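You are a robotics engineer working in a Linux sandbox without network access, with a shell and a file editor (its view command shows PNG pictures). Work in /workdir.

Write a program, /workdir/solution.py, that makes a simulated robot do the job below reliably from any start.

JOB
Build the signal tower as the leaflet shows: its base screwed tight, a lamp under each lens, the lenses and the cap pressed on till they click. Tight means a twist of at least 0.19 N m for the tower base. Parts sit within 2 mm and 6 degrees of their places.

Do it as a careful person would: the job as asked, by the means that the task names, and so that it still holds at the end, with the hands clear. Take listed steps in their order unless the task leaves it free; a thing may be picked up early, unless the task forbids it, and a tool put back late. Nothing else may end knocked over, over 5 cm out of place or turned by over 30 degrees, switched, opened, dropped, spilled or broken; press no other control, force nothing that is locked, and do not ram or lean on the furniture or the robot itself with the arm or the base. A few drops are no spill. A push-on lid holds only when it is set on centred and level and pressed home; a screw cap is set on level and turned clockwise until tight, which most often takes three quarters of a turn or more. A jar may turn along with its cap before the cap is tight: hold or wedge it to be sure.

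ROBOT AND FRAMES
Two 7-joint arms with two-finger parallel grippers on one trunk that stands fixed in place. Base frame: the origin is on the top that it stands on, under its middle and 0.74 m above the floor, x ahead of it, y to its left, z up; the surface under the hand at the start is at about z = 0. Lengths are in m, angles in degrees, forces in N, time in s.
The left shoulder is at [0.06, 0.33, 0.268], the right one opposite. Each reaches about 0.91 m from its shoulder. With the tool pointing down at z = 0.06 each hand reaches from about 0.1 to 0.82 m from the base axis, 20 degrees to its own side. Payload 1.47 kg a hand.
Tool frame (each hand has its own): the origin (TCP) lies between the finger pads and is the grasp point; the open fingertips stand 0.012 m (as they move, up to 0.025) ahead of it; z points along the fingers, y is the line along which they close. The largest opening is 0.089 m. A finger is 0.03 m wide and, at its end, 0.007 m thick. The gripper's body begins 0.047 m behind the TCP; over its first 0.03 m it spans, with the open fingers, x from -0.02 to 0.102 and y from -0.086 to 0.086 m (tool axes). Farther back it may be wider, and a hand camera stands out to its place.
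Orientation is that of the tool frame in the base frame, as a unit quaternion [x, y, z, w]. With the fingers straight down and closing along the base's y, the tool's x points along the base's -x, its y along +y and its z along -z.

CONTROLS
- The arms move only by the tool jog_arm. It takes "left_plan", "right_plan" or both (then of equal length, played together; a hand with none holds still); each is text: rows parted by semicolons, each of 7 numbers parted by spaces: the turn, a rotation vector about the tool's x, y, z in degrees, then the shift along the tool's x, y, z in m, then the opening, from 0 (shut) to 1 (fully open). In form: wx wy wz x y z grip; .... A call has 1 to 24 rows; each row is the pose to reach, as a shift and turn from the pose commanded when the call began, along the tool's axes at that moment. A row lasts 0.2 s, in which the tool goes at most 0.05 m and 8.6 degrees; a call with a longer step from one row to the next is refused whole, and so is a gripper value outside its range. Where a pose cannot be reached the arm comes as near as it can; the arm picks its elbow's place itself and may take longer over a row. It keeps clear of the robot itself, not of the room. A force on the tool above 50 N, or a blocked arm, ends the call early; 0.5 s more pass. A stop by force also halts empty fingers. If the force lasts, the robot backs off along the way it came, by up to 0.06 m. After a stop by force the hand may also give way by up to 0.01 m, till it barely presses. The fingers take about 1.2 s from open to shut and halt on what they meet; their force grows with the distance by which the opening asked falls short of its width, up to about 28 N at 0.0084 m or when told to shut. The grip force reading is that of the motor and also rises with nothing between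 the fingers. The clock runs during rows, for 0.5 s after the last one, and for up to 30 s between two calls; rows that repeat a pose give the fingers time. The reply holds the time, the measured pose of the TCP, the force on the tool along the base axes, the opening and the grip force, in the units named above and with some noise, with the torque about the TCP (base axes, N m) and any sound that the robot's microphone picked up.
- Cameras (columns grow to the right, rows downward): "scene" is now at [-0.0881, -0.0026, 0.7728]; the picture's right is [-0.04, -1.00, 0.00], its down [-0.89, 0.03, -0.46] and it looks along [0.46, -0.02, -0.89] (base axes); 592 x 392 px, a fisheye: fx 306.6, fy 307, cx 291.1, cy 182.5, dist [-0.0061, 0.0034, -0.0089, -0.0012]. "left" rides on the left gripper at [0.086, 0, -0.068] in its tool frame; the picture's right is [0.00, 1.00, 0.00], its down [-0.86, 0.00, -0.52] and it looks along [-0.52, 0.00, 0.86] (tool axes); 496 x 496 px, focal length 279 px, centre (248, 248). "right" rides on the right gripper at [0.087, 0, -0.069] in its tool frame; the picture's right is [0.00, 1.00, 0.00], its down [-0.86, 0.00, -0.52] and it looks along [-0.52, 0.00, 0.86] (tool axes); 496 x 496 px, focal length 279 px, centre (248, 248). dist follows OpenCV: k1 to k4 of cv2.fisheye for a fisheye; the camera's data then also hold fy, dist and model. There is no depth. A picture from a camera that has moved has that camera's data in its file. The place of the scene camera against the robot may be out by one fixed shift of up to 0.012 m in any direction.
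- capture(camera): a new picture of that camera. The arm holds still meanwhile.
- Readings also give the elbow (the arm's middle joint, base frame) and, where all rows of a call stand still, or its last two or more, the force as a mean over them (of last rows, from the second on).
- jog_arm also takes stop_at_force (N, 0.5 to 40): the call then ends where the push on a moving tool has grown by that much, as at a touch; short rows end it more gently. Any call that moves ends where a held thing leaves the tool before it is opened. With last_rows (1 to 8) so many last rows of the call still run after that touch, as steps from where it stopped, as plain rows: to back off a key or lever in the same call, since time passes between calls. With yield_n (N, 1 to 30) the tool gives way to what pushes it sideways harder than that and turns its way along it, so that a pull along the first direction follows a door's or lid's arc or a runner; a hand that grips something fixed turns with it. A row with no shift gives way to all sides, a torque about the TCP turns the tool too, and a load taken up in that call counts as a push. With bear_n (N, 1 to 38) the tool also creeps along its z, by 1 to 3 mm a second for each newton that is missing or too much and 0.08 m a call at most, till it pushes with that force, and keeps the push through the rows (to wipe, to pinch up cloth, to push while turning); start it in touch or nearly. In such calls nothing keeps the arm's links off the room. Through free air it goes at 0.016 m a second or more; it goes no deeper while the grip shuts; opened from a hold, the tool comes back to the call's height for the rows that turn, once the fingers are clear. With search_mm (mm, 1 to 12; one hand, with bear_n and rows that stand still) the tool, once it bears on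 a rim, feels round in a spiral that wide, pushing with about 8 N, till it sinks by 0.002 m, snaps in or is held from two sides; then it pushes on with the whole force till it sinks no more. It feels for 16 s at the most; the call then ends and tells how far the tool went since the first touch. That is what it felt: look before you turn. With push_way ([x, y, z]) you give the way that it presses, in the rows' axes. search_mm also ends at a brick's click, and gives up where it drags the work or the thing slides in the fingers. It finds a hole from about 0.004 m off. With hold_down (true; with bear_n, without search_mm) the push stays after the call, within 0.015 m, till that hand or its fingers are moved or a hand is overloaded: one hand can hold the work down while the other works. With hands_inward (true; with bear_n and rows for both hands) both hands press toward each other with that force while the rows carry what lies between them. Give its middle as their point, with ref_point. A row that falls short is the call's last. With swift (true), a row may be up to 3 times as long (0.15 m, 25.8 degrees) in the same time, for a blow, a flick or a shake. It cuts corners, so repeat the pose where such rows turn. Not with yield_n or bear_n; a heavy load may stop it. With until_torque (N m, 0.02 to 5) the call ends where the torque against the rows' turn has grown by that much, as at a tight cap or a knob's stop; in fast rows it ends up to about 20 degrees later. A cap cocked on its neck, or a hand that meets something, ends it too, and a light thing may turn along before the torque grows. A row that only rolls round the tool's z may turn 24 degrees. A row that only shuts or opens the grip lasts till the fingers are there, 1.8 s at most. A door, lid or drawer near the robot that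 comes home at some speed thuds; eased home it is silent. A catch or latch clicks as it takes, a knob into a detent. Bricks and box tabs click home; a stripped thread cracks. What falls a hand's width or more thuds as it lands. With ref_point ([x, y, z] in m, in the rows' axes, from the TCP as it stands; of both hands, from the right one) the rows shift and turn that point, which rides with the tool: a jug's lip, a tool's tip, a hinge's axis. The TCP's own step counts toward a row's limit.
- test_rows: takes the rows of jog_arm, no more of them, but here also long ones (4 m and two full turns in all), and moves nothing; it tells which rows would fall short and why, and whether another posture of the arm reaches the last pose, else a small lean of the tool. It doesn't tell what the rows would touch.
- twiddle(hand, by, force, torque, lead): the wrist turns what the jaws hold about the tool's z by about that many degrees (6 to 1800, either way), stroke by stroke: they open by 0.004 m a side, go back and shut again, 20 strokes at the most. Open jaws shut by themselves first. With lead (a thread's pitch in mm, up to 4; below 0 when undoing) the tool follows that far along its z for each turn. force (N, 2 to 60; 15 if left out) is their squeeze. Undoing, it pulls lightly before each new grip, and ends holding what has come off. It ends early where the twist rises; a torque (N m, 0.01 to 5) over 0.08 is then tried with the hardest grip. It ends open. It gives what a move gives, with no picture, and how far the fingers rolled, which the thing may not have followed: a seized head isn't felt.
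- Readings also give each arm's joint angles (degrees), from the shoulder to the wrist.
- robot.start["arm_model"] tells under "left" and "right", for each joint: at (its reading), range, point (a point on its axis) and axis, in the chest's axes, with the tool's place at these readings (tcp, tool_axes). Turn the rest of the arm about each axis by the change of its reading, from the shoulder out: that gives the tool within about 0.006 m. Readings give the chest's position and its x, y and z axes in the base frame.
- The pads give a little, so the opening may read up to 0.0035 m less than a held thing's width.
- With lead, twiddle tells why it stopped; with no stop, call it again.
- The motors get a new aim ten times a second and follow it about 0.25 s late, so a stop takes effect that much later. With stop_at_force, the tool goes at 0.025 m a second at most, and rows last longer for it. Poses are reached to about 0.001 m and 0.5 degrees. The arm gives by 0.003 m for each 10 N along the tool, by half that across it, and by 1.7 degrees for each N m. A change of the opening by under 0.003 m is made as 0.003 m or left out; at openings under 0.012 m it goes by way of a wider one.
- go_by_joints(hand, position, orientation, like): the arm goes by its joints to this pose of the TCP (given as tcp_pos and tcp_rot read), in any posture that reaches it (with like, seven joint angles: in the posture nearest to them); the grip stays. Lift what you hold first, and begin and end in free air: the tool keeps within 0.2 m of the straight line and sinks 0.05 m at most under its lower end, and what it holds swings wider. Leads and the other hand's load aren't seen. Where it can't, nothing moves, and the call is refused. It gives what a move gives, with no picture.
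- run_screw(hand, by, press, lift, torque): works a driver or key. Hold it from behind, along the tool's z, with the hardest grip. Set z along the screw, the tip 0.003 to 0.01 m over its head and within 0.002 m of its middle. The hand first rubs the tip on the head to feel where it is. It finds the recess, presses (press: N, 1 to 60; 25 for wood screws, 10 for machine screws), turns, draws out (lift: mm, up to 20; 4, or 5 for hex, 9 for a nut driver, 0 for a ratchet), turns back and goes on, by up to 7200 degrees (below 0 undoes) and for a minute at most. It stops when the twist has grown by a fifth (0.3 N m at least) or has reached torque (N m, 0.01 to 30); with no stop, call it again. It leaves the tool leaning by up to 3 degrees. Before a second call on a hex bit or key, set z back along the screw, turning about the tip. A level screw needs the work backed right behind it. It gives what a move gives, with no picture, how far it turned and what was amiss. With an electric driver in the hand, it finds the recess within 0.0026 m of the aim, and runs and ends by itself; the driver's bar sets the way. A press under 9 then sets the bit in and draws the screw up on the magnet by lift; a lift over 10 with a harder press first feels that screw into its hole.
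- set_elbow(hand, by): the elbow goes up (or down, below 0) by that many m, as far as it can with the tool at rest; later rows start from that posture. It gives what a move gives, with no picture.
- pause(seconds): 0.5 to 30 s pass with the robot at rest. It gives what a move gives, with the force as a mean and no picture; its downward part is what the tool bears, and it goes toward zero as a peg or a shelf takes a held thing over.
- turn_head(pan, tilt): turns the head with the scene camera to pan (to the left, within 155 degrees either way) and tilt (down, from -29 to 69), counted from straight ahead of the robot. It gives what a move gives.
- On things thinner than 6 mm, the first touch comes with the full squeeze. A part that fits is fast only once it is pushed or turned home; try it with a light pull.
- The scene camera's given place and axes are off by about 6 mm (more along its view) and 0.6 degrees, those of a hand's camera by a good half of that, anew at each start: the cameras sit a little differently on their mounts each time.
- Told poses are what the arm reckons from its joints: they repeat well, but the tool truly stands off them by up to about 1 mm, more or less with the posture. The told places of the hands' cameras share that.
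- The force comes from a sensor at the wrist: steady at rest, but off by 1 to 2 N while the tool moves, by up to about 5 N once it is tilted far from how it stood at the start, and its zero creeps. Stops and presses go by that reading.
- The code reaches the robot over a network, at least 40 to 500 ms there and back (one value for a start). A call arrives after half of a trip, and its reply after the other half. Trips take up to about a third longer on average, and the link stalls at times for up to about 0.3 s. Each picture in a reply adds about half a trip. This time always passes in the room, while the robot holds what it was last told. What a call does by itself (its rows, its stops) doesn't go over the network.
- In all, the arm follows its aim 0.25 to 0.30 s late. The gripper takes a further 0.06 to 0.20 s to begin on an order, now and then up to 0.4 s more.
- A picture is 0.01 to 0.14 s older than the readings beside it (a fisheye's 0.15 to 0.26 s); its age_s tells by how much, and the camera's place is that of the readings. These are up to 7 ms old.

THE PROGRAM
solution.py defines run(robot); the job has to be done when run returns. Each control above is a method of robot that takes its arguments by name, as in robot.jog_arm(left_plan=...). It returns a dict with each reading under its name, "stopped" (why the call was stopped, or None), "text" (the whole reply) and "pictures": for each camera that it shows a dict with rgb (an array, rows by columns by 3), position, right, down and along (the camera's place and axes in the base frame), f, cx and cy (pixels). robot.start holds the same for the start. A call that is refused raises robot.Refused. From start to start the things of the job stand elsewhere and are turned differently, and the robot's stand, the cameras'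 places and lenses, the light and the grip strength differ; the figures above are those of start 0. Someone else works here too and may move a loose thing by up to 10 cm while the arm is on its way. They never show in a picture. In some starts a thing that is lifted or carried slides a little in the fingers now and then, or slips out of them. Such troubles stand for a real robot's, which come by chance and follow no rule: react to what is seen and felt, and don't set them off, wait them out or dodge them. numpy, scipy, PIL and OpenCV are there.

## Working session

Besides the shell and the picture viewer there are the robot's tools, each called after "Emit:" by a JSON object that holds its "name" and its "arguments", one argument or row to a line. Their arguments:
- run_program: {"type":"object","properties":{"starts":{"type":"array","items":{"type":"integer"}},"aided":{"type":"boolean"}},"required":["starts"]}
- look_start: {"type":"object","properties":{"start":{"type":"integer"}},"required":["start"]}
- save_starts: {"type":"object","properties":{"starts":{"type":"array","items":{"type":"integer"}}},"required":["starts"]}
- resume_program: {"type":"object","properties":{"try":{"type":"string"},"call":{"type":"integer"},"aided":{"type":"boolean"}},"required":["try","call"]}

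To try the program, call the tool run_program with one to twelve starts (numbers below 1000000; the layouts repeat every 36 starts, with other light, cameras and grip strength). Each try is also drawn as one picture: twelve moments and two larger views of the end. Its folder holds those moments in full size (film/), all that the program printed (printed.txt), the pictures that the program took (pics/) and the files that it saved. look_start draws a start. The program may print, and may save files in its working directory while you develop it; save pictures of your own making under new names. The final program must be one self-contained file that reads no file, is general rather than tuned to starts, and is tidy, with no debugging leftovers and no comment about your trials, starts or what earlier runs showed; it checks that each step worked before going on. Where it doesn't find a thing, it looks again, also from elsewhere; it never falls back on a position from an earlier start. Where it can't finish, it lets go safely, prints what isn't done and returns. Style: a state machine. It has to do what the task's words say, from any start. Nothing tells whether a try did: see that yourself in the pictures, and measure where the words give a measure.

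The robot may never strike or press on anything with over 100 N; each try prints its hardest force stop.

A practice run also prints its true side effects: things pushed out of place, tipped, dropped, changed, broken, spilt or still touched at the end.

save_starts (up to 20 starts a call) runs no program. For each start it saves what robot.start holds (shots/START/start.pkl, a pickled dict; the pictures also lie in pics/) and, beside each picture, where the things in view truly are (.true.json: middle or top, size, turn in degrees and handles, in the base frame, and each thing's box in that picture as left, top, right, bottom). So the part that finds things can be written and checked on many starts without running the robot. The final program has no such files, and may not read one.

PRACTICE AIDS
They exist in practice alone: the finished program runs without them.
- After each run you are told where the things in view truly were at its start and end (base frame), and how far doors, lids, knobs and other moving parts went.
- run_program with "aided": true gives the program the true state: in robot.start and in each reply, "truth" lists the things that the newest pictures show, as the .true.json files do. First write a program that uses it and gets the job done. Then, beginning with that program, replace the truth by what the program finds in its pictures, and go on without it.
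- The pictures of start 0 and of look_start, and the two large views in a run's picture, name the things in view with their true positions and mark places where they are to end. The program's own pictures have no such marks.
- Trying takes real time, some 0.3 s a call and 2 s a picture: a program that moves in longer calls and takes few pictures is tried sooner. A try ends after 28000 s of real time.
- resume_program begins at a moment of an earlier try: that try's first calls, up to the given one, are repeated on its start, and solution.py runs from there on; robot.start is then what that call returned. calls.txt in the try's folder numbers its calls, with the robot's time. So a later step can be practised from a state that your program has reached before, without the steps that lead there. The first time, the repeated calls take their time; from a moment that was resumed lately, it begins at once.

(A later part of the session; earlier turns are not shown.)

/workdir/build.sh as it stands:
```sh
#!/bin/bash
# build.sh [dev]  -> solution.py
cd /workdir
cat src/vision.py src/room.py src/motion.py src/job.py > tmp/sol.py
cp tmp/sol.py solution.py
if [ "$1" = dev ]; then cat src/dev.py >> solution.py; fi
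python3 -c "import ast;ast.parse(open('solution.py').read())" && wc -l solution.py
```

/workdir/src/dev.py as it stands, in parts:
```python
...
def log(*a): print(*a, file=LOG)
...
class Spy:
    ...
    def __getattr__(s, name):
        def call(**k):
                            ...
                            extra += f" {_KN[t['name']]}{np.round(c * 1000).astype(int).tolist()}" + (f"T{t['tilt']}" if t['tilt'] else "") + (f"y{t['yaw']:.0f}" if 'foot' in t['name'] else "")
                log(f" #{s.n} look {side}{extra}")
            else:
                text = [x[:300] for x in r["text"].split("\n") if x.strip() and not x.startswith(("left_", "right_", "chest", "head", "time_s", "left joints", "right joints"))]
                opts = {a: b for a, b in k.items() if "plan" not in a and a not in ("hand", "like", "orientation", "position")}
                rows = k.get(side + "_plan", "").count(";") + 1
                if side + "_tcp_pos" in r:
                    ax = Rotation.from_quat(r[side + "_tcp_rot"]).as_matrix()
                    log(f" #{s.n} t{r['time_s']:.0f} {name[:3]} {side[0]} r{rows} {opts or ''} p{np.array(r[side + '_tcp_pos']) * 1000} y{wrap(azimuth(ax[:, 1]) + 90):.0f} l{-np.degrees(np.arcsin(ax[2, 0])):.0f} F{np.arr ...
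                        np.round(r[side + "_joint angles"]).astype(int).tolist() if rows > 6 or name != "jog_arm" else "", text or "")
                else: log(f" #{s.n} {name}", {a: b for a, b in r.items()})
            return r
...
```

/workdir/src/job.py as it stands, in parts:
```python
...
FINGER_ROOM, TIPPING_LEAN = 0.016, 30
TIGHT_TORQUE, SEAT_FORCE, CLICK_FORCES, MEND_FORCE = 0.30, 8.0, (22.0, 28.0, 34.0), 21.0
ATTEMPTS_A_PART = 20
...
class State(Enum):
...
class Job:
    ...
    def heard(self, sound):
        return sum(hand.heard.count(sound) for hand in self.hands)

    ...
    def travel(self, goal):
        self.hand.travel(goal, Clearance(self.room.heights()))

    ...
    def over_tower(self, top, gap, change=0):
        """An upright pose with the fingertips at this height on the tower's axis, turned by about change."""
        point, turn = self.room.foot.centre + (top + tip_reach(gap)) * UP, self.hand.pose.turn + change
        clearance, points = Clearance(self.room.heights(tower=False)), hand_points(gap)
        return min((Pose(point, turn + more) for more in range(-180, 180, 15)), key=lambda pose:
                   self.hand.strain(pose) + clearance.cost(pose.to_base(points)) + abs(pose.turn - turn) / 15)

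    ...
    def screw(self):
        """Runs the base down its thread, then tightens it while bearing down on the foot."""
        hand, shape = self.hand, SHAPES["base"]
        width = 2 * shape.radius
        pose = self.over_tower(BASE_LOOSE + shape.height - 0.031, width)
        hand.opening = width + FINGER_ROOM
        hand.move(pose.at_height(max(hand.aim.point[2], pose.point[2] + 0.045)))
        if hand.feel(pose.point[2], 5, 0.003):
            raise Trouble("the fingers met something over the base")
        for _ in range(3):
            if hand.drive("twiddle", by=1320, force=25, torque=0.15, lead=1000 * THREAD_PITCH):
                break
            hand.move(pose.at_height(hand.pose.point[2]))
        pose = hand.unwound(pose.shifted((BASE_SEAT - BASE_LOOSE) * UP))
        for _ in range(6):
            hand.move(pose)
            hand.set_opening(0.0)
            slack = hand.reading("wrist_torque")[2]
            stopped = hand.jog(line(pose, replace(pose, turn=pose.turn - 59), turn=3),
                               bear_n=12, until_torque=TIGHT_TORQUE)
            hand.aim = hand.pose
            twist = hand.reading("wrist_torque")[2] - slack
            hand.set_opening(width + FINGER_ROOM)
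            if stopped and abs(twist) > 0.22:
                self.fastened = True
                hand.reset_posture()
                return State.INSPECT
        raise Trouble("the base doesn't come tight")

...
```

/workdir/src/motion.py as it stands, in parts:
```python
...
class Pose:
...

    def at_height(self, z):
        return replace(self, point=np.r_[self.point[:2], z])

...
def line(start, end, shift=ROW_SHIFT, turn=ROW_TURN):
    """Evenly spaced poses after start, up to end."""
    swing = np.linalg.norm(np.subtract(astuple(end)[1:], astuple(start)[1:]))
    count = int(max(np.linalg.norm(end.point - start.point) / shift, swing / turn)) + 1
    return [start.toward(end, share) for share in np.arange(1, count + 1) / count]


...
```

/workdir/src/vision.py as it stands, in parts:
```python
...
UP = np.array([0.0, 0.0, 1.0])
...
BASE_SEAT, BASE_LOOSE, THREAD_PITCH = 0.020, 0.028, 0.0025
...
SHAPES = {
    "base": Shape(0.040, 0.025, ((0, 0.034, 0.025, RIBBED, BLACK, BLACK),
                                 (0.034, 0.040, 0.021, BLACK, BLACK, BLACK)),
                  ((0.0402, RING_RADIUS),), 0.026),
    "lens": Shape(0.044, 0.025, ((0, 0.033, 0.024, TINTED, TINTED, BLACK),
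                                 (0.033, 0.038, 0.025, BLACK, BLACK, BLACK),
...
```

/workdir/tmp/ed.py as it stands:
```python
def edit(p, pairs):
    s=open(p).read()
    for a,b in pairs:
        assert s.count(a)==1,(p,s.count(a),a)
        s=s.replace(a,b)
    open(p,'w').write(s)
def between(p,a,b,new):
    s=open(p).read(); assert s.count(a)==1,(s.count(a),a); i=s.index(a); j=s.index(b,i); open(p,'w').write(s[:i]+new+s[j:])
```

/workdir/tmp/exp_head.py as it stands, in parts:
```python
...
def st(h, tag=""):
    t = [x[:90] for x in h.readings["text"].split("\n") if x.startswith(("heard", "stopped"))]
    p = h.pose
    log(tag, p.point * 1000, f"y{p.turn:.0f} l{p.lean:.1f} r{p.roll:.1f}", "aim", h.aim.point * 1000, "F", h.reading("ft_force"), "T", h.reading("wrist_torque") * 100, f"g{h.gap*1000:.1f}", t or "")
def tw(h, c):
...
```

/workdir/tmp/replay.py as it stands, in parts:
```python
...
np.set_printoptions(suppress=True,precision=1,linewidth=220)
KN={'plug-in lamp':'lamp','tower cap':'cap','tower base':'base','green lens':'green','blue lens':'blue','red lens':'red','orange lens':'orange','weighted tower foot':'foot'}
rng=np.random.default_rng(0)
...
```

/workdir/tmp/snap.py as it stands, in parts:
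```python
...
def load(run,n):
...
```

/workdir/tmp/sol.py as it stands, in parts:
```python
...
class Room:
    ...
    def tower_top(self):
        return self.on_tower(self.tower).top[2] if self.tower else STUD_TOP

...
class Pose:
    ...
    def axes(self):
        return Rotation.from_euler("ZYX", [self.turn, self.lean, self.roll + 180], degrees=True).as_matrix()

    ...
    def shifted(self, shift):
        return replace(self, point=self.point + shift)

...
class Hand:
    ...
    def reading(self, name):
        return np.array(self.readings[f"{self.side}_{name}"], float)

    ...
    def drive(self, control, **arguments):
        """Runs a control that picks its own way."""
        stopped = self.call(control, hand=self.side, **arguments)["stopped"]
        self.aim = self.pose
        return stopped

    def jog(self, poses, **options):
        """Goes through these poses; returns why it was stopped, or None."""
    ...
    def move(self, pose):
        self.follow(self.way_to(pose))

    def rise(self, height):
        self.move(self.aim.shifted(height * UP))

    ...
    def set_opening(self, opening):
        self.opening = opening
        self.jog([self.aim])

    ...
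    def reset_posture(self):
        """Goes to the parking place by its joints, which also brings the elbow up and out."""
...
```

```bash
cd /workdir && for r in 052_start1000 052_start1041 048_start86 035_start46 037_start66 035_start48; do echo $r; awk '/== SCREW/{f=1} /== INSPECT/{if(f)exit} f' runs/$r/log.txt | grep -B1 -E "until_torque|twi" | grep -v "^--" | sed -E "s/\{'b[^}]*\}//; s/; the commanded.*//" | cut -c1-230; done; grep -h "tower base" runs/052_start1000/log.txt | head -2
```

```text
052_start1000
 #64 t125 jog l r16 {'stop_at_force': 5} p[279.2  33.4  60.5] y-20 l0 F[-0.3 -0.1  0. ] Tz-0.01 g65.9 [67, 0, -14, 149, 0, 32, 34] 
 #65 t202 twi l r1  p[279.7  33.3  52.6] y-129 l1 F[-0.5 -0.1 -0.1] Tz-0.01 g74.2 [34, 1, 19, 150, -2, 30, -73] ['fingers rolled: 1039.0', 'strokes: 8', 'stopped: the twist at the wrist rose to the torque asked for']
 #67 t208 jog l r1  p[279.4  33.3  52.5] y-20 l-0 F[-0.5  0.2  0.2] Tz0.00 g49.7  
 #68 t209 jog l r20  p[279.4  33.4  52.5] y-26 l-0 F[-0.3  0.1  0.3] Tz-0.17 g49.7 [35, 1, 18, 150, 0, 29, 28] ['stopped in row 3 (left hand): the torque grew by the amount asked
 #71 t214 jog l r1  p[279.5  33.3  52.5] y-20 l-0 F[-0.6 -0.2  0.1] Tz-0.02 g49.7  
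 #72 t215 jog l r20  p[279.5  33.3  52.5] y-22 l-0 F[-0.5  0.6  1. ] Tz-0.34 g49.7 [35, 1, 18, 150, 0, 29, 32] ['stopped in row 3 (left hand): the torque grew by the amount asked
052_start1041
 #64 t125 jog l r16 {'stop_at_force': 5} p[231.9  -3.6  60.1] y-40 l-0 F[-0.2  0.1 -0.4] Tz0.00 g65.6 [62, 1, 1, 148, 0, 31, 23] 
 #65 t204 twi l r1  p[231.3  -3.4  52.1] y-149 l-0 F[-0.3  0.2 -0.1] Tz-0.01 g73.7 [36, 2, 26, 148, -2, 30, -85] ['fingers rolled: 1018.0', 'strokes: 8', 'stopped: the twist at the wrist rose to the torque asked for']
 #67 t210 jog l r1  p[231.7  -3.5  52.1] y-40 l0 F[-3.3 -2.1 -0.1] Tz0.04 g50.0  
 #68 t211 jog l r20  p[232.   -4.2  51.8] y-47 l-0 F[-0.6  0.1  0.3] Tz-0.12 g50.0 [39, 2, 24, 148, -2, 29, 17] ['stopped in row 4 (left hand): the torque grew by the amount asked
 #71 t216 jog l r1  p[231.7  -3.9  52.2] y-40 l-0 F[-1.5 -2.5 -0.3] Tz0.00 g50.0  
 #72 t217 jog l r20  p[231.8  -4.1  52. ] y-42 l-0 F[ 0.1 -0.1  0. ] Tz-0.30 g50.0 [39, 2, 24, 148, -2, 29, 22] ['stopped in row 3 (left hand): the torque grew by the amount asked
048_start86
 #67 t151 jog l r16 {'stop_at_force': 5} p[292.1   7.9  59.9] y-60 l0 F[ 0.7 -0.2  0. ] Tz-0.01 g66.0 [64, 4, -10, 144, 2, 32, -7] 
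 #68 t219 twi l r1  p[291.2   9.8  51.5] y150 l-0 F[ 0.6 -0.4 -0.2] Tz-0.01 g74.0 [24, 6, 29, 144, -6, 31, -152] ['fingers rolled: 1050.0', 'strokes: 7']
 #69 t224 jog l r21  p[291.5   9.1  51.5] y-60 l0 F[ 0.5 -0.2  0. ] Tz0.00 g66.0 [35, 6, 19, 144, -4, 31, -3] 
 #70 t238 twi l r1  p[291.6   9.1  51.5] y-73 l0 F[ 0.6 -0.1 -0.2] Tz0.00 g74.0 [34, 6, 20, 144, -4, 31, -15] ['fingers rolled: 11.0', 'strokes: 2', 'stopped: the twist at the wrist rose to the torque asked for']
 #72 t242 jog l r1  p[291.9   8.2  52.4] y-60 l0 F[ 1.  -0.5 -0.1] Tz-0.03 g49.6  
 #73 t244 jog l r20  p[292.6   7.3  51.9] y-68 l0 F[0.8 0.  0.1] Tz-0.11 g49.6 [34, 6, 20, 144, -4, 31, -11] ['stopped in row 4 (left hand): the torque grew by the amount asked
 #76 t249 jog l r1  p[292.2   8.6  52.2] y-60 l-0 F[ 0.5 -0.4  0.1] Tz-0.02 g49.6  
 #77 t250 jog l r20  p[292.4   8.1  52. ] y-62 l-0 F[ 2.  -1.6 -0.4] Tz-0.31 g49.6 [34, 6, 19, 144, -3, 30, -5] ['stopped in row 3 (left hand): the torque grew by the amount asked
035_start46
 #66 t130 jog l r15 {'stop_at_force': 5} p[183.9  44.6  60.1] y-30 l0 F[ 0.3 -0.1  0.1] Tz0.01 g65.9 [66, -11, 1, 161, 1, 30, 36] 
 #67 t207 twi l r1  p[183.4  43.   54. ] y-139 l0 F[0.2 0.1 0. ] Tz0.00 g74.2 [53, -9, 14, 160, 5, 29, -76] ['fingers rolled: 1049.0', 'strokes: 8', 'stopped: the twist at the wrist rose to the torque asked for']
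 #69 t213 jog l r1  p[182.9  43.4  53.4] y-30 l0 F[-3.5 -3.3  1.3] Tz0.11 g49.7  
 #70 t216 jog l r20  p[184.2  42.   52.4] y-49 l-0 F[0.3 0.  0.3] Tz-0.13 g49.3 [42, -9, 26, 161, 10, 28, 11] ['stopped in row 8 (left hand): the torque grew by the amount asked
037_start66
 #61 t138 jog l r15 {'stop_at_force': 5} p[190.5 -28.1  60.2] y-40 l0 F[ 0.2 -0.4 -0.3] Tz0.02 g65.9 [81, 2, -11, 147, 1, 31, 29] 
 #62 t216 twi l r1  p[191.3 -29.4  53.9] y-148 l-0 F[ 0.5  0.1 -0.2] Tz0.01 g74.1 [41, 3, 29, 147, -3, 30, -76] ['fingers rolled: 1030.0', 'strokes: 8', 'stopped: the twist at the wrist rose to the torque asked for']
 #64 t222 jog l r1  p[190.1 -28.1  52.5] y-40 l0 F[0.3 0.1 0.1] Tz-0.02 g49.6  
 #65 t223 jog l r20  p[190.2 -28.1  52.5] y-43 l0 F[0.8 1.1 0.7] Tz-0.24 g49.6 [45, 3, 24, 147, -2, 30, 29] ['stopped in row 3 (left hand): the torque grew by the amount asked
 #68 t228 jog l r1  p[190.1 -28.2  52.5] y-39 l0 F[0.4 0.2 0.4] Tz0.00 g49.6  
 #69 t229 jog l r20  p[190.1 -28.1  52.5] y-42 l-0 F[0.5 0.2 0.7] Tz-0.11 g49.6 [45, 3, 25, 147, -3, 30, 30] ['stopped in row 3 (left hand): the torque grew by the amount asked
 #72 t234 jog l r1  p[190.  -28.1  52.5] y-39 l-0 F[0.  0.3 0.9] Tz0.00 g50.0  
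 #73 t236 jog l r20  p[190.1 -28.1  52.4] y-41 l-0 F[ 0.9  0.3 -0.2] Tz-0.30 g50.0 [45, 3, 25, 147, -2, 30, 31] ['stopped in row 2 (left hand): the torque grew by the amount asked
035_start48
 #72 t143 jog l r16 {'stop_at_force': 5} p[ 339.2 -108.6   60.6] y-60 l0 F[ 0.4 -0.6 -0.3] Tz0.01 g65.7 [83, 26, -27, 116, 17, 42, -14] 
 #73 t221 twi l r1  p[ 339.9 -107.2   54.9] y-169 l-0 F[ 0.3 -0.3 -0.3] Tz0.00 g74.1 [23, 29, 37, 115, -25, 44, -95] ['fingers rolled: 1038.0', 'strokes: 8', 'stopped: the twist at the wrist rose to the torque asked for']
 #75 t227 jog l r1  p[ 340.3 -107.5   52.8] y-60 l0 F[ 3.1  0.1 -0.3] Tz-0.05 g49.6  
 #76 t228 jog l r20  p[ 340.3 -107.5   52.8] y-66 l0 F[2.1 0.1 0. ] Tz-0.26 g49.6 [40, 25, 18, 116, -12, 40, -1] ['stopped in row 3 (left hand): the torque grew by the amount asked
 #79 t233 jog l r1  p[ 340.6 -108.    52.6] y-59 l0 F[2.8 1.3 1.9] Tz-0.05 g49.9  
 #80 t234 jog l r20  p[ 340.6 -108.    52.6] y-61 l0 F[ 1.7 -0.1  0.1] Tz-0.34 g49.9 [41, 25, 17, 116, -12, 40, 4] ['stopped in row 3 (left hand): the torque grew by the amount asked
```

```bash
cd /workdir && cat resume.sh; cat tmp/exp_head.py | head -30; ls runs/052_start95/s00[6-7]*; cat > tmp/exp_tw.py <<'E'
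def experiment(job):
    hand, shape = job.hand, SHAPES["base"]
    pose = job.over_tower(BASE_SEAT + shape.height - 0.031, 0.05)
    hand.opening = 0.066
    job.travel(pose.shifted(0.045 * UP)); hand.move(pose)
    def yaw():
        t = [t for t in job.spy.robot.capture(camera=hand.side)["truth"] if t["name"] in ("tower base", "weighted tower foot")]
        return [(x["name"][:5], x["yaw"]) for x in t]
    for sign, steps in ((-1, 7), (1, 14)):
        hand.move(pose); hand.set_opening(0.0)
        print("gripped", hand.reading("wrist_torque").round(2).tolist(), yaw())
        for k in range(1, steps):
            hand.jog([replace(pose, turn=pose.turn + sign * 1.0 * k)] * 3)
            print(sign * k, round(hand.pose.turn - pose.turn, 1), hand.reading("wrist_torque")[2].round(2), yaw() if k % 3 == 0 else "")
        hand.set_opening(0.066)
    return False
E
./resume.sh 052_start95 71 tmp/exp_tw.py
```

```text
#!/bin/bash
# resume.sh RUN CALL [experiment.py] : dev build that goes on from the snapshot at that call
cd /workdir; ./build.sh dev
f=$(ls -t runs/$1/s$(printf %04d $2)_*.bin | head -1); echo $f
echo "SNAP = '$(base64 -w0 $f)'" >> solution.py
[ -n "$3" ] && cat $3 >> solution.py
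true

import pickle
np.set_printoptions(suppress=True, precision=1, linewidth=220)
LOG = open("log.txt", "w", buffering=1)
def log(*a): print(*a, file=LOG)
def st(h, tag=""):
    t = [x[:90] for x in h.readings["text"].split("\n") if x.startswith(("heard", "stopped"))]
    p = h.pose
    log(tag, p.point * 1000, f"y{p.turn:.0f} l{p.lean:.1f} r{p.roll:.1f}", "aim", h.aim.point * 1000, "F", h.reading("ft_force"), "T", h.reading("wrist_torque") * 100, f"g{h.gap*1000:.1f}", t or "")
def tw(h, c):
    r = h.call("capture", camera="scene")
    log("   ", [(t['name'][:4], [round(x * 1000) for x in t['centre']], t['tilt']) for t in r["truth"] if apart(t['centre'], c) < .03])
def tw(h, c):
    r = h.call("capture", camera="scene")
    log("   ", [(t['name'][:2], [round(x * 1000) for x in t['centre']], t['tilt']) for t in r["truth"] if apart(t['centre'], c) < .03 and 'lens' in t['name']])
def steps(h, dz, n, fmax, tag, every=1):
    zero = h.reading("ft_force")
    for k in range(n):
        felt = h.reading("ft_force") - zero
        if abs(felt[2]) > fmax: break
        h.jog([h.aim.shifted(np.r_[SIDE_GIVE * felt[:2], dz])] * 3)
        if k % every == 0 or "heard" in h.readings["text"]: st(h, f"{tag}{k}")
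def press(h, c, top, f, turn):
    h.set_opening(0.0); h.move(Pose(c + [0, 0, top + .0245 + .008], turn)); h.feel(top + .0245 - .005); st(h, "touch")
    steps(h, -0.0012, 24, f, "push", 30); st(h, "end"); h.ease(); h.rise(0.02)
def pull(h, c, top, turn, depth=0.02, lift=0.003):
    h.set_opening(0.066)
    p = Pose(c + [0, 0, top - depth + .0231], turn)
    h.move(p.at_height(h.aim.point[2])); h.move(p)
    for g in (0.054, 0.0): h.set_opening(g)
runs/052_start95/s0062_SCREW.bin
runs/052_start95/s0071_INSPECT.bin
runs/052_start95/s0075_APPROACH.bin
runs/052_start95/s0079_GRIP.bin
1896 solution.py
runs/052_start95/s0071_INSPECT.bin
```

Emit:
{"name": "resume_program", "arguments": {
  "try": "052_start95",
  "call": 71,
  "aided": true
}}

```text
start 95: the program ran to its end; ended at 264 s after 35 calls; force stops 0; side effects: none; picture: runs/053_start95/film.png
truly, at the start (base frame, m): weighted tower foot middle [0.306, 0.095, 0.017], turned -124.0 degrees; plug-in lamp middle [0.378, 0.407, 0.016], turned -179.0 degrees; plug-in lamp middle [0.43, 0.292, 0.02], turned -72.0 degrees; plug-in lamp middle [0.426, 0.257, 0.02], turned -80.0 degrees; plug-in lamp middle [0.252, 0.289, 0.02], turned 179.0 degrees; tower base middle [0.266, 0.336, 0.024], turned 90.0 degrees; green lens middle [0.329, -0.168, 0.026], turned 91.0 degrees; blue lens middle [0.419, -0.158, 0.022], turned -11.0 degrees; orange lens middle [0.328, -0.086, 0.026], turned 91.0 degrees; red lens middle [0.236, -0.145, 0.026], turned 17.0 degrees; tower cap middle [0.417, 0.354, 0.014], turned -97.0 degrees; signal tower leaflet middle [0.561, 0.09, 0.133], turned -90.0 degrees; box of terminals middle [0.748, -0.069, 0.215], turned -90.0 degrees; box of crimp lugs middle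 [0.738, 0.085, 0.2], turned -91.0 degrees; lamp tray middle [0.321, 0.3, 0.007], turned -90.0 degrees; lens tray middle [0.287, -0.128, 0.006], turned -89.0 degrees
truly, at the end (base frame, m): weighted tower foot middle [0.306, 0.096, 0.017], turned -124.0 degrees; plug-in lamp middle [0.252, 0.289, 0.02], turned 179.0 degrees; tower base middle [0.306, 0.096, 0.04], turned 14.0 degrees; green lens middle [0.329, -0.168, 0.026], turned 91.0 degrees; blue lens middle [0.419, -0.158, 0.022], turned -11.0 degrees; orange lens middle [0.328, -0.086, 0.026], turned 91.0 degrees; red lens middle [0.236, -0.145, 0.026], turned 17.0 degrees; tower cap middle [0.417, 0.354, 0.014], turned -97.0 degrees; lamp tray middle [0.321, 0.3, 0.007], turned -90.0 degrees; lens tray middle [0.287, -0.128, 0.006], turned -89.0 degrees; signal tower leaflet middle [0.561, 0.09, 0.133], turned -90.0 degrees
gripped [0.05, -0.07, -0.2] [('weigh', -124.0), ('tower', 7.0)]
-1 -0.3 0.2 
-2 -1.1 0.33 
-3 -2.3 0.32 [('weigh', -124.0), ('tower', 5.0)]
-4 -3.2 0.32 
-5 -4.1 0.34 
-6 -5.0 0.32 [('weigh', -124.0), ('tower', 2.0)]
gripped [0.03, -0.05, 0.04] [('weigh', -124.0), ('tower', 2.0)]
1 0.3 -0.33 
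2 1.4 -0.35 
3 2.2 -0.35 [('weigh', -124.0), ('tower', 4.0)]
4 3.3 -0.32 
5 4.2 -0.31 
6 5.5 -0.33 [('weigh', -124.0), ('tower', 7.0)]
7 6.4 -0.29 
8 7.5 -0.29 
9 8.3 -0.27 [('weigh', -124.0), ('tower', 10.0)]
10 9.2 -0.27 
11 10.2 -0.27 
12 11.7 -0.25 [('weigh', -124.0), ('tower', 13.0)]
13 12.6 -0.24
```

```bash
cd /workdir && cat > tmp/e1.py <<'E'
from ed import *
edit('src/job.py',[('''            hand.set_opening(0.0)
            slack = hand.reading("wrist_torque")[2]
            stopped = hand.jog(line(pose, replace(pose, turn=pose.turn - 59), turn=3),
                               bear_n=12, until_torque=TIGHT_TORQUE)
            hand.aim = hand.pose
            twist = hand.reading("wrist_torque")[2] - slack
            hand.set_opening(width + FINGER_ROOM)
            if stopped and abs(twist) > 0.22:
''','''            slack = hand.reading("wrist_torque")[2]
            hand.set_opening(0.0)
            hand.jog(line(pose, pose.turned(-59), turn=3), bear_n=12, until_torque=TIGHT_TORQUE)
            hand.aim = hand.pose
            hand.jog([hand.aim.turned(-3)] * 3)       # takes up the wrist's spring-back, to read the twist
            twist = hand.reading("wrist_torque")[2] - slack
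            hand.set_opening(width + FINGER_ROOM)
            if twist > LEAST_TWIST:
'''),
('TIGHT_TORQUE, SEAT_FORCE, CLICK_FORCES, MEND_FORCE = 0.30, 8.0, (22.0, 28.0, 34.0), 21.0','TIGHT_TORQUE, LEAST_TWIST = 0.30, 0.24       # N m\nSEAT_FORCE, CLICK_FORCES, MEND_FORCE = 8.0, (22.0, 28.0, 34.0), 21.0')])
edit('src/motion.py',[('''    def at_height(self, z):''','''    def turned(self, angle):
        return replace(self, turn=self.turn + angle)

    def at_height(self, z):''')])
s=open('tmp/exp_tw.py').read()
s=s.replace("def experiment(job):\n","def experiment(job):\n    print(job.screw())\n").replace("((-1, 7), (1, 14))","((1, 6),)")
open('tmp/exp_tw.py','w').write(s)
E
PYTHONPATH=tmp python3 tmp/e1.py; ls runs/052_start{1026,1046,1053}/*SCREW*; ./resume.sh 052_start1026 62 tmp/exp_tw.py
```

```text
runs/052_start1026/s0062_SCREW.bin
runs/052_start1046/s0062_SCREW.bin
runs/052_start1053/s0063_SCREW.bin
1900 solution.py
runs/052_start1026/s0062_SCREW.bin
```

Emit:
{"name": "resume_program", "arguments": {
  "try": "052_start1026",
  "call": 62,
  "aided": true
}}

```text
start 1026: the program ran to its end; ended at 235 s after 23 calls; force stops 0; side effects: none; picture: runs/054_start1026/film.png
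truly, at the start (base frame, m): weighted tower foot middle [0.212, 0.007, 0.017], turned -17.0 degrees; plug-in lamp middle [0.332, 0.312, 0.016], turned -44.0 degrees; plug-in lamp middle [0.412, 0.237, 0.02], turned 76.0 degrees; plug-in lamp middle [0.349, 0.158, 0.02], turned -90.0 degrees; plug-in lamp middle [0.418, 0.315, 0.016], turned -22.0 degrees; tower base middle [0.239, 0.253, 0.024], turned -160.0 degrees; green lens middle [0.261, -0.269, 0.026], turned 110.0 degrees; blue lens middle [0.25, -0.179, 0.026], turned 90.0 degrees; orange lens middle [0.332, -0.179, 0.026], turned 90.0 degrees; red lens middle [0.43, -0.286, 0.022], turned -114.0 degrees; tower cap middle [0.324, 0.206, 0.014], turned 1.0 degrees; signal tower leaflet middle [0.561, -0.01, 0.133], turned -90.0 degrees; lamp tray middle [0.321, 0.2, 0.007], turned -90.0 degrees; box of crimp lugs middle [0.738, -0.015, 0.2], turned -91.0 degrees; box of terminals middle [0.748, -0.169, 0.215], turned -90.0 degrees; lens tray middle [0.291, -0.22, 0.006], turned -90.0 degrees
truly, at the end (base frame, m): weighted tower foot middle [0.212, 0.008, 0.017], turned -17.0 degrees; plug-in lamp middle [0.332, 0.312, 0.016], turned -44.0 degrees; tower base middle [0.212, 0.008, 0.04], turned -171.0 degrees; green lens middle [0.261, -0.269, 0.026], turned 110.0 degrees; blue lens middle [0.25, -0.179, 0.026], turned 90.0 degrees; orange lens middle [0.332, -0.179, 0.026], turned 90.0 degrees; red lens middle [0.43, -0.286, 0.022], turned -114.0 degrees; tower cap middle [0.324, 0.206, 0.014], turned 1.0 degrees; lamp tray middle [0.321, 0.2, 0.007], turned -90.0 degrees; lens tray middle [0.291, -0.22, 0.006], turned -90.0 degrees; signal tower leaflet middle [0.561, -0.01, 0.133], turned -90.0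 degrees
State.INSPECT
gripped [0.02, 0.1, 0.03] [('weigh', -17.0), ('tower', -175.0)]
1 0.3 -0.31 
2 1.1 -0.31 
3 2.1 -0.28 [('weigh', -17.0), ('tower', -173.0)]
4 3.1 -0.27 
5 4.5 -0.27
```

```bash
cd /workdir && sed -n 1,16p runs/054_start1026/log.txt | sed -E "s/\{'b[^}]*\}//; s/; the commanded.*//" | cut -c1-200
```

```text
 #63 t122 jog l r4  p[211.7   8.2 105.6] y-40 l-0 F[0.  0.  0.4] Tz0.01 g65.5  
 #64 t126 jog l r16 {'stop_at_force': 5} p[212.    7.9  60.5] y-40 l-0 F[0.  0.2 0.3] Tz0.02 g65.5 [65, -3, 0, 152, 0, 30, 25] 
 #65 t203 twi l r1  p[211.9   7.6  53.7] y-149 l1 F[ 0.   0.3 -0.2] Tz0.01 g73.5 [41, -1, 24, 152, 0, 29, -84] ['fingers rolled: 1030.0', 'strokes: 8', 'stopped: the twist at the wrist rose to the tor
 #66 t207 jog l r16  p[212.4   8.   52.2] y-40 l0 F[0.3 0.1 0.1] Tz0.02 g65.5 [39, -1, 26, 152, 1, 29, 24] 
 #67 t208 jog l r1  p[211.4   7.5  52.1] y-40 l0 F[-0.2 -2.9  0.1] Tz0.04 g49.6  
 #68 t210 jog l r20  p[211.4   7.4  52. ] y-44 l0 F[-0.3  0.3  1.1] Tz-0.25 g49.6 [39, -1, 26, 152, 1, 29, 20] ['stopped in row 3 (left hand): the torque grew by the amount asked
 #69 t211 jog l r3  p[211.4   7.4  52. ] y-46 l0 F[-0.3 -0.3  0.3] Tz0.33 g49.6  
 #70 t212 jog l r1  p[211.4   7.4  52. ] y-47 l0 F[0.6 0.2 0.3] Tz0.01 g65.5  
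 #71 t215 jog l r11  p[211.5   8.2 359.7] y-47 l0 F[ 0.5  0.1 -0.1] Tz0.01 g65.5 [39, -25, 19, 118, 8, 86, 10] 
 #72 t217 go_ l r1  p[300.1 400.6 339.4] y-0 l-0 F[0.3 0.  0.1] Tz0.01 g65.5 [23, -51, -23, 134, -17, 94, 6] 
 #73 t222 jog l r20  p[214.1   9.3  94.5] y-0 l0 F[0.1 0.  0.3] Tz0.01 g65.5 [39, -9, 26, 150, 6, 38, 59] 
 #74 t223 jog l r3  p[212.6   7.7  96.9] y-0 l0 F[ 0.1 -0.1  0.5] Tz0.01 g65.5  
 #75 t224 jog l r4  p[212.1   8.5  52.4] y-0 l0 F[0.1 0.1 0. ] Tz0.02 g65.5  
 #76 t225 jog l r3  p[212.2   8.5  52.6] y-0 l0 F[0.3 0.1 0.2] Tz0.02 g65.5  
 #77 t227 jog l r1  p[211.9   7.6  53. ] y-0 l-0 F[-0.9 -2.2  2.7] Tz0.03 g49.6  
 #78 t229 jog l r3  p[211.9   7.5  53. ] y0 l-0 F[-0.7 -2.4  2.7] Tz-0.31 g49.6  
```

```bash
cd /workdir/tmp && export OMP_NUM_THREADS=1 && cat > mover.py <<'E'
import glob,pickle,os,numpy as np
from replay import KN
seen=set()
for run in sorted({os.path.dirname(f) for f in glob.glob('/workdir/runs/0[2-5]*/v0006.pkl')})[::-1]:
    s=run.split('start')[-1]; fs=sorted(glob.glob(run+'/v*.pkl'))
    if s in seen or len(fs)<60 or 'CHAOS' in open(run+'/log.txt').read().upper() or run.split('/')[-1][:3] in ('038','039','040','041','042','043','044','045'): continue
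    seen.add(s); last={}; ev=[]; lamps=[]
    for f in fs:
        d=pickle.load(open(f,'rb'))
        for t in d.get('truth') or []:
            k=KN.get(t['name'],t['name']); c=np.array(t['centre'])
            if d.get('load') and k==d['load'][0] and np.linalg.norm(c-d['pos'])<0.05: continue
            if k=='lamp':
                if c[2]<0.04 and all(np.linalg.norm(c-o)>0.008 for o in lamps):
                    lamps.append(c)
                    if len(lamps)>4: ev.append(f"lamp@{f[-8:-4]}{d['state'][:3]}{len(d.get('tower',[]))}")
                continue
            if 'box' in k: continue
            if k in last and c[2]<0.035 and np.linalg.norm((c-last[k])[:2])>0.008: ev.append(f"{k} {np.linalg.norm(c-last[k])*1000:.0f}@{f[-8:-4]}{d['state'][:3]}{len(d.get('tower',[]))}")
            last[k]=c
    if ev: print(run.split('/')[-1],ev)
print(len(seen))
E
python3 mover.py
```

```text
052_start95 ['lamp@0253APP5']
052_start1046 ['lamp@0302APP7', 'lamp@0313APP7']
052_start1041 ['red 29@0114APP2']
052_start1026 ['red 62@0329APP8']
052_start1007 ['orange 58@0253APP6', 'lamp@0306APP7', 'lamp@0317APP7']
048_start94 ['blue 52@0167APP4', 'lamp@0305APP7', 'lamp@0316APP7']
048_start92 ['lamp@0076APP1', 'lamp@0296APP7', 'lamp@0308APP7']
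048_start89 ['base 72@0042APP0']
048_start86 ['base 92@0042APP0']
048_start85 ['lamp@0085APP1']
037_start37 ['base 95@0040APP0']
036_start55 ['red 31@0115APP2']
036_start47 ['lamp@0291APP7', 'lamp@0306APP7']
035_start50 ['base 38@0053INS0', 'orange 63@0263APP6']
035_start48 ['base 30@0042APP0']
035_start45 ['lamp@0294APP7']
035_start43 ['green 87@0116APP2']
035_start41 ['base 26@0042APP0']
035_start39 ['lamp@0160APP3', 'lamp@0315APP7']
034_start4 ['lamp@0300APP7', 'lamp@0311APP7']
034_start35 ['lamp@0287APP7', 'lamp@0298APP7']
034_start32 ['lamp@0210APP5', 'lamp@0293APP7', 'lamp@0304APP7']
034_start22 ['lamp@0297APP7', 'lamp@0308APP7']
034_start2 ['lamp@0294APP7', 'lamp@0307APP7']
025_start25 ['orange 67@0261APP6']
025_start13 ['green 239@0255INS2']
64
```

```bash
cd /workdir && ls runs/052_start{1022,1009,95}/*FINISH* && cat > tmp/exp_pop.py <<'E'
def experiment(job):
    hand = job.hand
    top = job.room.tower_top()
    hand.opening = 0.075
    pose = job.over_tower(top - 0.014, 0.075)
    job.travel(pose.shifted(0.04 * UP)); hand.move(pose)
    for k in range(1, 30):
        hand.jog([pose.shifted((0.008 + 0.0007 * k) * pose.axes[:, 1])] * 2)
        if job.heard("pop"): break
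    hand.move(pose); hand.rise(0.04)
    print("pops", job.heard("pop"), "snaps", job.heard("snap"))
    job.first = State.CHOOSE
    return True
E
n=$(ls runs/052_start1022/*FINISH* | sed -E 's/.*s0*([0-9]+)_FIN.*/\1/'); echo $n; ./resume.sh 052_start1022 $n tmp/exp_pop.py
```

```text
runs/052_start1009/s0383_FINISH.bin
runs/052_start1022/s0408_FINISH.bin
runs/052_start95/s0450_FINISH.bin
408
1900 solution.py
runs/052_start1022/s0408_FINISH.bin
```

Emit:
{"name": "resume_program", "arguments": {
  "try": "052_start1022",
  "call": 408,
  "aided": true
}}

```text
start 1022: the program ran to its end; ended at 894 s after 16 calls; force stops 0; side effects: none; picture: runs/055_start1022/film.png
truly, at the start (base frame, m): weighted tower foot middle [0.291, 0.01, 0.017], turned 105.0 degrees; plug-in lamp middle [0.397, 0.309, 0.016], turned -47.0 degrees; plug-in lamp middle [0.425, 0.223, 0.02], turned 143.0 degrees; plug-in lamp middle [0.294, 0.219, 0.02], turned 64.0 degrees; plug-in lamp middle [0.319, 0.157, 0.02], turned -64.0 degrees; tower base middle [0.155, 0.227, 0.02], turned -3.0 degrees; green lens middle [0.332, -0.261, 0.026], turned 90.0 degrees; blue lens middle [0.25, -0.179, 0.026], turned 90.0 degrees; orange lens middle [0.332, -0.179, 0.026], turned 90.0 degrees; red lens middle [0.412, -0.208, 0.022], turned -147.0 degrees; tower cap middle [0.366, 0.236, 0.014], turned 90.0 degrees; box of terminals middle [0.748, 0.265, 0.165], turned -89.0 degrees; lamp tray middle [0.321, 0.2, 0.007], turned -90.0 degrees; signal tower leaflet middle [0.569, -0.026, 0.133], turned -91.0 degrees; box of wood screws middle [0.733, 0.126, 0.17], turned -91.0 degrees; box of crimp lugs middle [0.738, 0.417, 0.16], turned -91.0 degrees
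truly, at the end (base frame, m): weighted tower foot middle [0.291, 0.01, 0.017], turned 105.0 degrees; tower base middle [0.291, 0.01, 0.04], turned 5.0 degrees; green lens middle [0.291, 0.01, 0.076], turned 89.0 degrees; blue lens middle [0.291, 0.01, 0.114], turned 113.0 degrees; orange lens middle [0.291, 0.01, 0.152], turned 121.0 degrees; red lens middle [0.291, 0.01, 0.19], turned -147.0 degrees; tower cap middle [0.291, 0.01, 0.217], turned 110.0 degrees; orange work t-shirt middle [0.273, 0.519, 0.04], its own corners (two of the hem, then the upper outer ends) [[0.151, 0.522, 0.002], [0.282, 0.531, 0.002], [0.175, 0.406, 0.009], [0.188, 0.583, 0.001]], the middle of its top edge [0.388, 0.493, 0.005], 14% lying open; lens tray middle [0.291, -0.22, 0.006], turned -90.0 degrees; lamp tray middle [0.321, 0.2, 0.007], turned -90.0 degrees
pops 1 snaps 6
The tower is built.
calls 424 time 893.8
```

```bash
cd /workdir && tail -16 runs/055_start1022/log.txt | cut -c1-200; sed -i 's/        if job.heard("pop"): break/        if job.heard("pop"): extra += 1\n        if extra > 3: break/; s/^    for k in range(1, 30)/    extra = 0\n    for k in range(1, 30)/' tmp/exp_pop.py;  ./resume.sh 052_start1022 408 tmp/exp_pop.py
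```

```text
 #411 t873 jog l r2  p[282.5   6.  228.7] y-70 l-0 F[0.2 0.5 0.1] Tz0.01 g75.6  
 #412 t874 jog l r2  p[282.5   6.  228.6] y-70 l-0 F[0.4 0.3 0.4] Tz0.01 g75.6  
 #413 t876 jog l r2  p[281.4   5.7 228.6] y-70 l-0 F[0.4 0.4 0.2] Tz0.01 g75.6  
 #414 t877 jog l r2  p[280.4   5.3 228.6] y-70 l-0 F[ 0.   0.5 -0.3] Tz0.00 g75.6  
 #415 t878 jog l r2  p[280.4   5.3 228.6] y-70 l-0 F[ 0.   0.5 -0.3] Tz0.01 g75.6  
 #416 t880 jog l r2  p[279.6   5.1 229.5] y-70 l-0 F[ 0.8  1.  -0.4] Tz0.01 g75.6  
 #417 t881 jog l r2  p[278.7   5.  229.5] y-70 l-0 F[ 1.2  1.  -0.2] Tz0.00 g75.6  
 #418 t882 jog l r2  p[278.3   4.9 229.5] y-70 l-0 F[ 3.   1.6 -0.2] Tz0.00 g76.0  
 #419 t883 jog l r2  p[277.3   4.2 229.6] y-70 l-0 F[0.7 0.6 0.3] Tz0.01 g75.6  ['heard: pop']
 #420 t885 jog l r3  p[290.8   8.3 229.4] y-70 l-0 F[0.  0.8 0.1] Tz0.00 g75.6  ['heard: snap']
 #421 t886 jog l r4  p[290.8   8.6 269.3] y-70 l-0 F[0.2 0.3 0.1] Tz0.01 g75.6  
== CHOOSE  #421
== FINISH  #421
 #422 t888 jog l r3  p[290.9   8.6 269.3] y-70 l-0 F[0.6 0.8 0.3] Tz0.01 g75.6  
 #423 t889 jog l r1  p[290.9   8.6 269.2] y-70 l-0 F[0.2 0.4 0.1] Tz0.01 g88.4  
 #424 t894 jog l r18  p[299.5 400.  340.6] y0 l0 F[0.5 0.4 0. ] Tz0.01 g88.4 [71, -76, -36, 130, -39, 117, 42] 
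1900 solution.py
runs/052_start1022/s0408_FINISH.bin
```

Emit:
{"name": "resume_program", "arguments": {
  "try": "052_start1022",
  "call": 408,
  "aided": true
}}

```text
start 1022: the program ran to its end; ended at 931 s after 37 calls; force stops 0; side effects: none; picture: runs/056_start1022/film.png
truly, at the start (base frame, m): weighted tower foot middle [0.291, 0.01, 0.017], turned 105.0 degrees; plug-in lamp middle [0.397, 0.309, 0.016], turned -47.0 degrees; plug-in lamp middle [0.425, 0.223, 0.02], turned 143.0 degrees; plug-in lamp middle [0.294, 0.219, 0.02], turned 64.0 degrees; plug-in lamp middle [0.319, 0.157, 0.02], turned -64.0 degrees; tower base middle [0.155, 0.227, 0.02], turned -3.0 degrees; green lens middle [0.332, -0.261, 0.026], turned 90.0 degrees; blue lens middle [0.25, -0.179, 0.026], turned 90.0 degrees; orange lens middle [0.332, -0.179, 0.026], turned 90.0 degrees; red lens middle [0.412, -0.208, 0.022], turned -147.0 degrees; tower cap middle [0.366, 0.236, 0.014], turned 90.0 degrees; box of terminals middle [0.748, 0.265, 0.165], turned -89.0 degrees; lamp tray middle [0.321, 0.2, 0.007], turned -90.0 degrees; signal tower leaflet middle [0.569, -0.026, 0.133], turned -91.0 degrees; box of wood screws middle [0.733, 0.126, 0.17], turned -91.0 degrees; box of crimp lugs middle [0.738, 0.417, 0.16], turned -91.0 degrees
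truly, at the end (base frame, m): weighted tower foot middle [0.291, 0.01, 0.017], turned 105.0 degrees; tower base middle [0.291, 0.01, 0.04], turned 5.0 degrees; green lens middle [0.291, 0.01, 0.076], turned 90.0 degrees; blue lens middle [0.291, 0.01, 0.114], turned 114.0 degrees; orange lens middle [0.291, 0.01, 0.152], turned 123.0 degrees; red lens middle [0.291, 0.01, 0.191], turned -146.0 degrees; tower cap middle [0.291, 0.01, 0.217], turned 111.0 degrees; orange work t-shirt middle [0.275, 0.516, 0.033], its own corners (two of the hem, then the upper outer ends) [[0.151, 0.522, 0.002], [0.282, 0.529, 0.002], [0.177, 0.405, 0.009], [0.188, 0.583, 0.001]], the middle of its top edge [0.389, 0.492, 0.005], 14% lying open; lens tray middle [0.291, -0.22, 0.006], turned -90.0 degrees; lamp tray middle [0.321, 0.2, 0.007], turned -90.0 degrees
pops 1 snaps 5
The tower is built.
calls 445 time 930.7
```

```bash
cd /workdir && tail -27 runs/056_start1022/log.txt | cut -c1-200
```

```text
 #423 t888 jog l r2  p[276.    3.1 229. ] y-70 l-0 F[0.7 0.6 0. ] Tz0.01 g75.6  
 #424 t890 jog l r2  p[274.5   2.9 228.9] y-70 l0 F[ 0.5  0.5 -0.1] Tz0.00 g75.6  
 #425 t891 jog l r3  p[291.5   9.1 228.8] y-70 l-0 F[0.2 0.6 0. ] Tz0.00 g75.6  
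 #426 t893 jog l r4  p[291.3   9.4 269.1] y-70 l-0 F[0.6 0.7 0. ] Tz0.00 g75.6  
== CHOOSE  #426
== MEND  #426
 #427 t898 jog l r19  p[336.3  63.1  86.6] y-130 l-80 F[-1.   0.8  0.7] Tz0.19 g66.4 [114, -100, -107, 128, -26, 64, -93] 
 #428 t900 jog l r4  p[298.8  18.1  75.9] y-130 l-80 F[-0.5  1.5  0.8] Tz0.18 g66.4  
 #429 t902 jog l r1  p[298.8  18.2  75.9] y-130 l-80 F[-0.5  1.4  1.2] Tz0.19 g49.6  
 #430 t903 jog l r3  p[298.8  18.2  75.9] y-130 l-80 F[-0.8  1.6  3.5] Tz0.20 g49.6  
 #431 t905 jog l r3  p[298.8  18.1  75.8] y-130 l-80 F[-0.4  1.9  5.7] Tz0.17 g49.6  
 #432 t906 jog l r3  p[298.7  18.   75.8] y-130 l-80 F[-0.4  2.2  8.1] Tz0.15 g49.6  
 #433 t908 jog l r3  p[298.7  17.9  75.7] y-130 l-80 F[-0.3  3.1 10.5] Tz0.17 g49.6  
 #434 t909 jog l r3  p[298.7  18.2  75.6] y-130 l-80 F[-0.9  0.5 14.4] Tz0.20 g49.6  
 #435 t910 jog l r3  p[298.5  18.3  75.4] y-130 l-80 F[ 0.3  1.3 16.5] Tz0.19 g49.6  
 #436 t912 jog l r3  p[298.7  17.9  75.1] y-130 l-80 F[-1.5  3.6 18.8] Tz0.22 g49.6  
 #437 t913 jog l r3  p[298.3  18.3  74.6] y-130 l-80 F[-0.7  2.3 20. ] Tz0.18 g49.6  ['heard: snap']
 #438 t915 jog l r3  p[298.3  18.3  74.6] y-130 l-80 F[ 0.7  2.1 21.6] Tz0.17 g49.6  
 #439 t916 jog l r3  p[298.3  18.3  74.6] y-130 l-81 F[-0.5  2.  23.7] Tz0.22 g49.6  
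 #440 t919 jog l r8  p[298.3  18.2  74.6] y-130 l-80 F[-0.2  1.5  1.1] Tz0.11 g49.6 [119, -98, -111, 133, -26, 54, -95] 
 #441 t920 jog l r1  p[298.2  18.2  74.7] y-130 l-80 F[-0.5  1.4  1. ] Tz0.17 g66.4  
 #442 t922 jog l r5  p[336.6  63.3  86.7] y-130 l-80 F[-1.1  1.1  1. ] Tz0.22 g66.4  
== CHOOSE  #442
== FINISH  #442
 #443 t924 jog l r3  p[336.6  63.3  86.7] y-130 l-80 F[-1.4  1.3  1. ] Tz0.27 g66.4  
 #444 t925 jog l r1  p[336.6  63.3  86.7] y-130 l-80 F[-1.6  1.4  0.9] Tz0.30 g82.4  
 #445 t931 jog l r24  p[300.5 400.  339.9] y0 l-0 F[0.2 0.5 0.1] Tz0.01 g82.4 [20, -50, -21, 135, -16, 93, 5] 
```

View /workdir/runs/056_start1022/film.png

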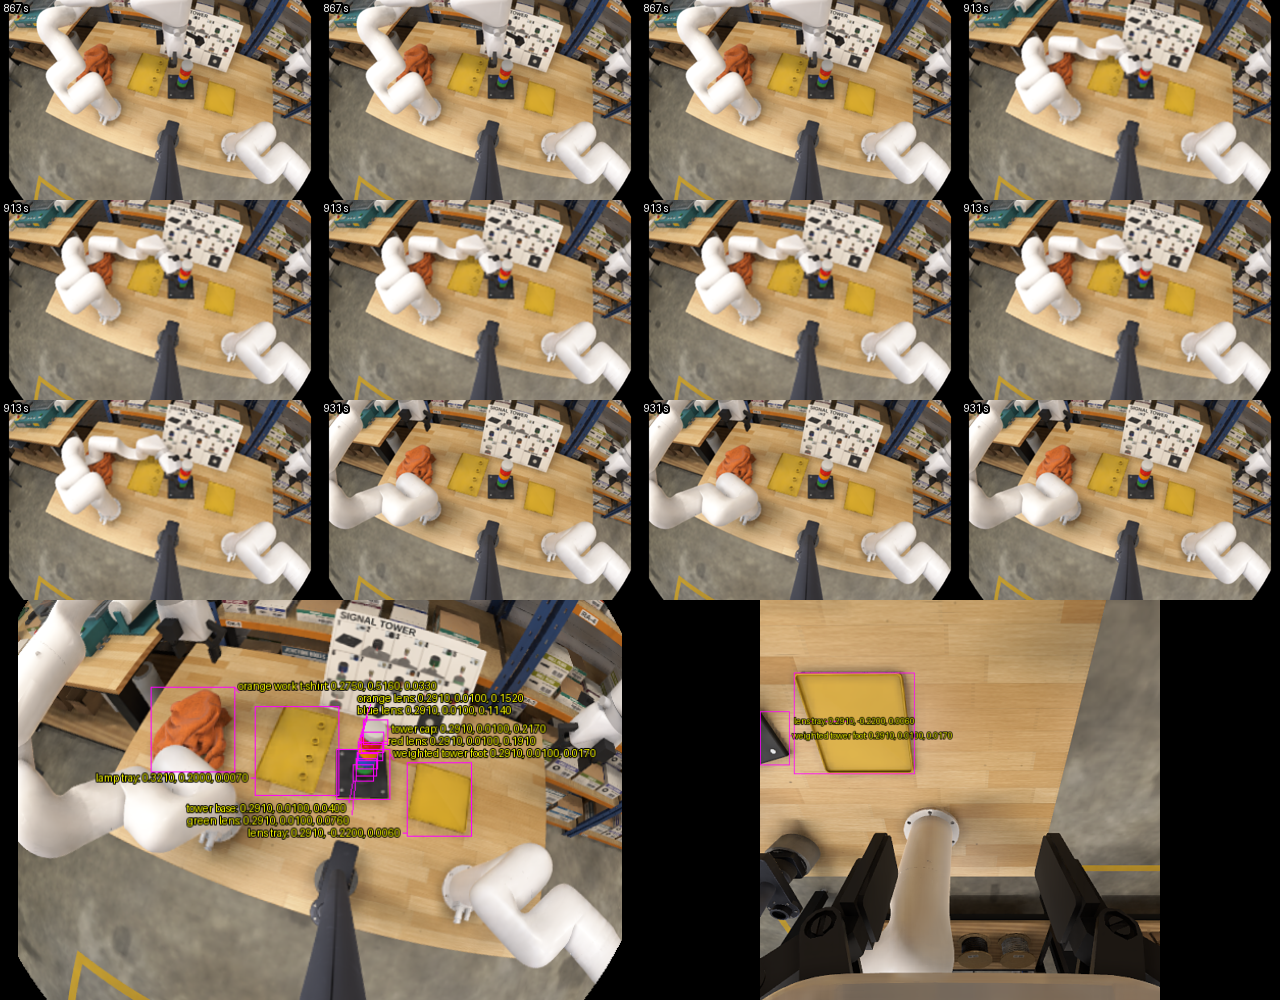

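```bash
cd /workdir && cat > tmp/e1.py <<'E'
from ed import *
edit('src/job.py',[('''        hand.opening = width + FINGER_ROOM
        self.travel(ready)
''','''        hand.opening = width + FINGER_ROOM
        hand.reset_posture()
        self.travel(ready.shifted(0.12 * UP))
        hand.drive("set_elbow", by=0.15)
        self.travel(ready)
''')])
edit('src/dev.py',[(''' g{r[side + '_finger_gap'] * 1000:.1f}",''',''' g{r[side + '_finger_gap'] * 1000:.1f} e{r[side + '_elbow'][2] * 100:.0f}",''')])
E
PYTHONPATH=tmp python3 tmp/e1.py; ./resume.sh 052_start1022 408 tmp/exp_pop.py; python3 - <<'E'
import glob,re,numpy as np
for r in sorted(glob.glob('/workdir/runs/052_*')):
    J=np.array([eval(m) for m in re.findall(r'g[\d.]+ (\[[-\d, ]+\])',open(r+'/log.txt').read())])
    print(r[-9:],J.min(0),J.max(0))
E
```

```text
1903 solution.py
runs/052_start1022/s0408_FINISH.bin
start1000 [  7 -97 -87 116 -89  25 -78] [136  14  30 180  28 123  80]
start1007 [  10  -79 -168  114  -76   26  -80] [164  79  32 179  68 110 166]
start1009 [  10  -79 -109  106  -53   26 -146] [114  16  48 179  15 114  77]
start1019 [  10  -79  -60  117  -38   23 -157] [110   8  32 178  21 115 119]
start1022 [  8 -78 -89 112 -80  25 -79] [133  14  23 179  15 117  80]
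start1026 [ 10 -80 -86 118 -65  25 -83] [121   4  33 179  15 121  75]
start1041 [ 10 -78 -93 114 -95  25 -85] [121   2  28 179  11 108  84]
start1046 [   6  -78 -162  113  -33   24 -151] [161  79  24 178  46  98  97]
start1049 [  7 -96 -94 102 -91  25 -80] [152  17  27 178   8 126  98]
start1050 [ 10 -96 -87 118 -90  26 -87] [146   4  32 178  14 127  75]
start1053 [  8 -79 -91 105 -48  25 -93] [101  20  29 179  10 104  80]
2_start95 [   3  -79 -109  110  -37   25  -84] [117  16  20 177   6 109  80]
```

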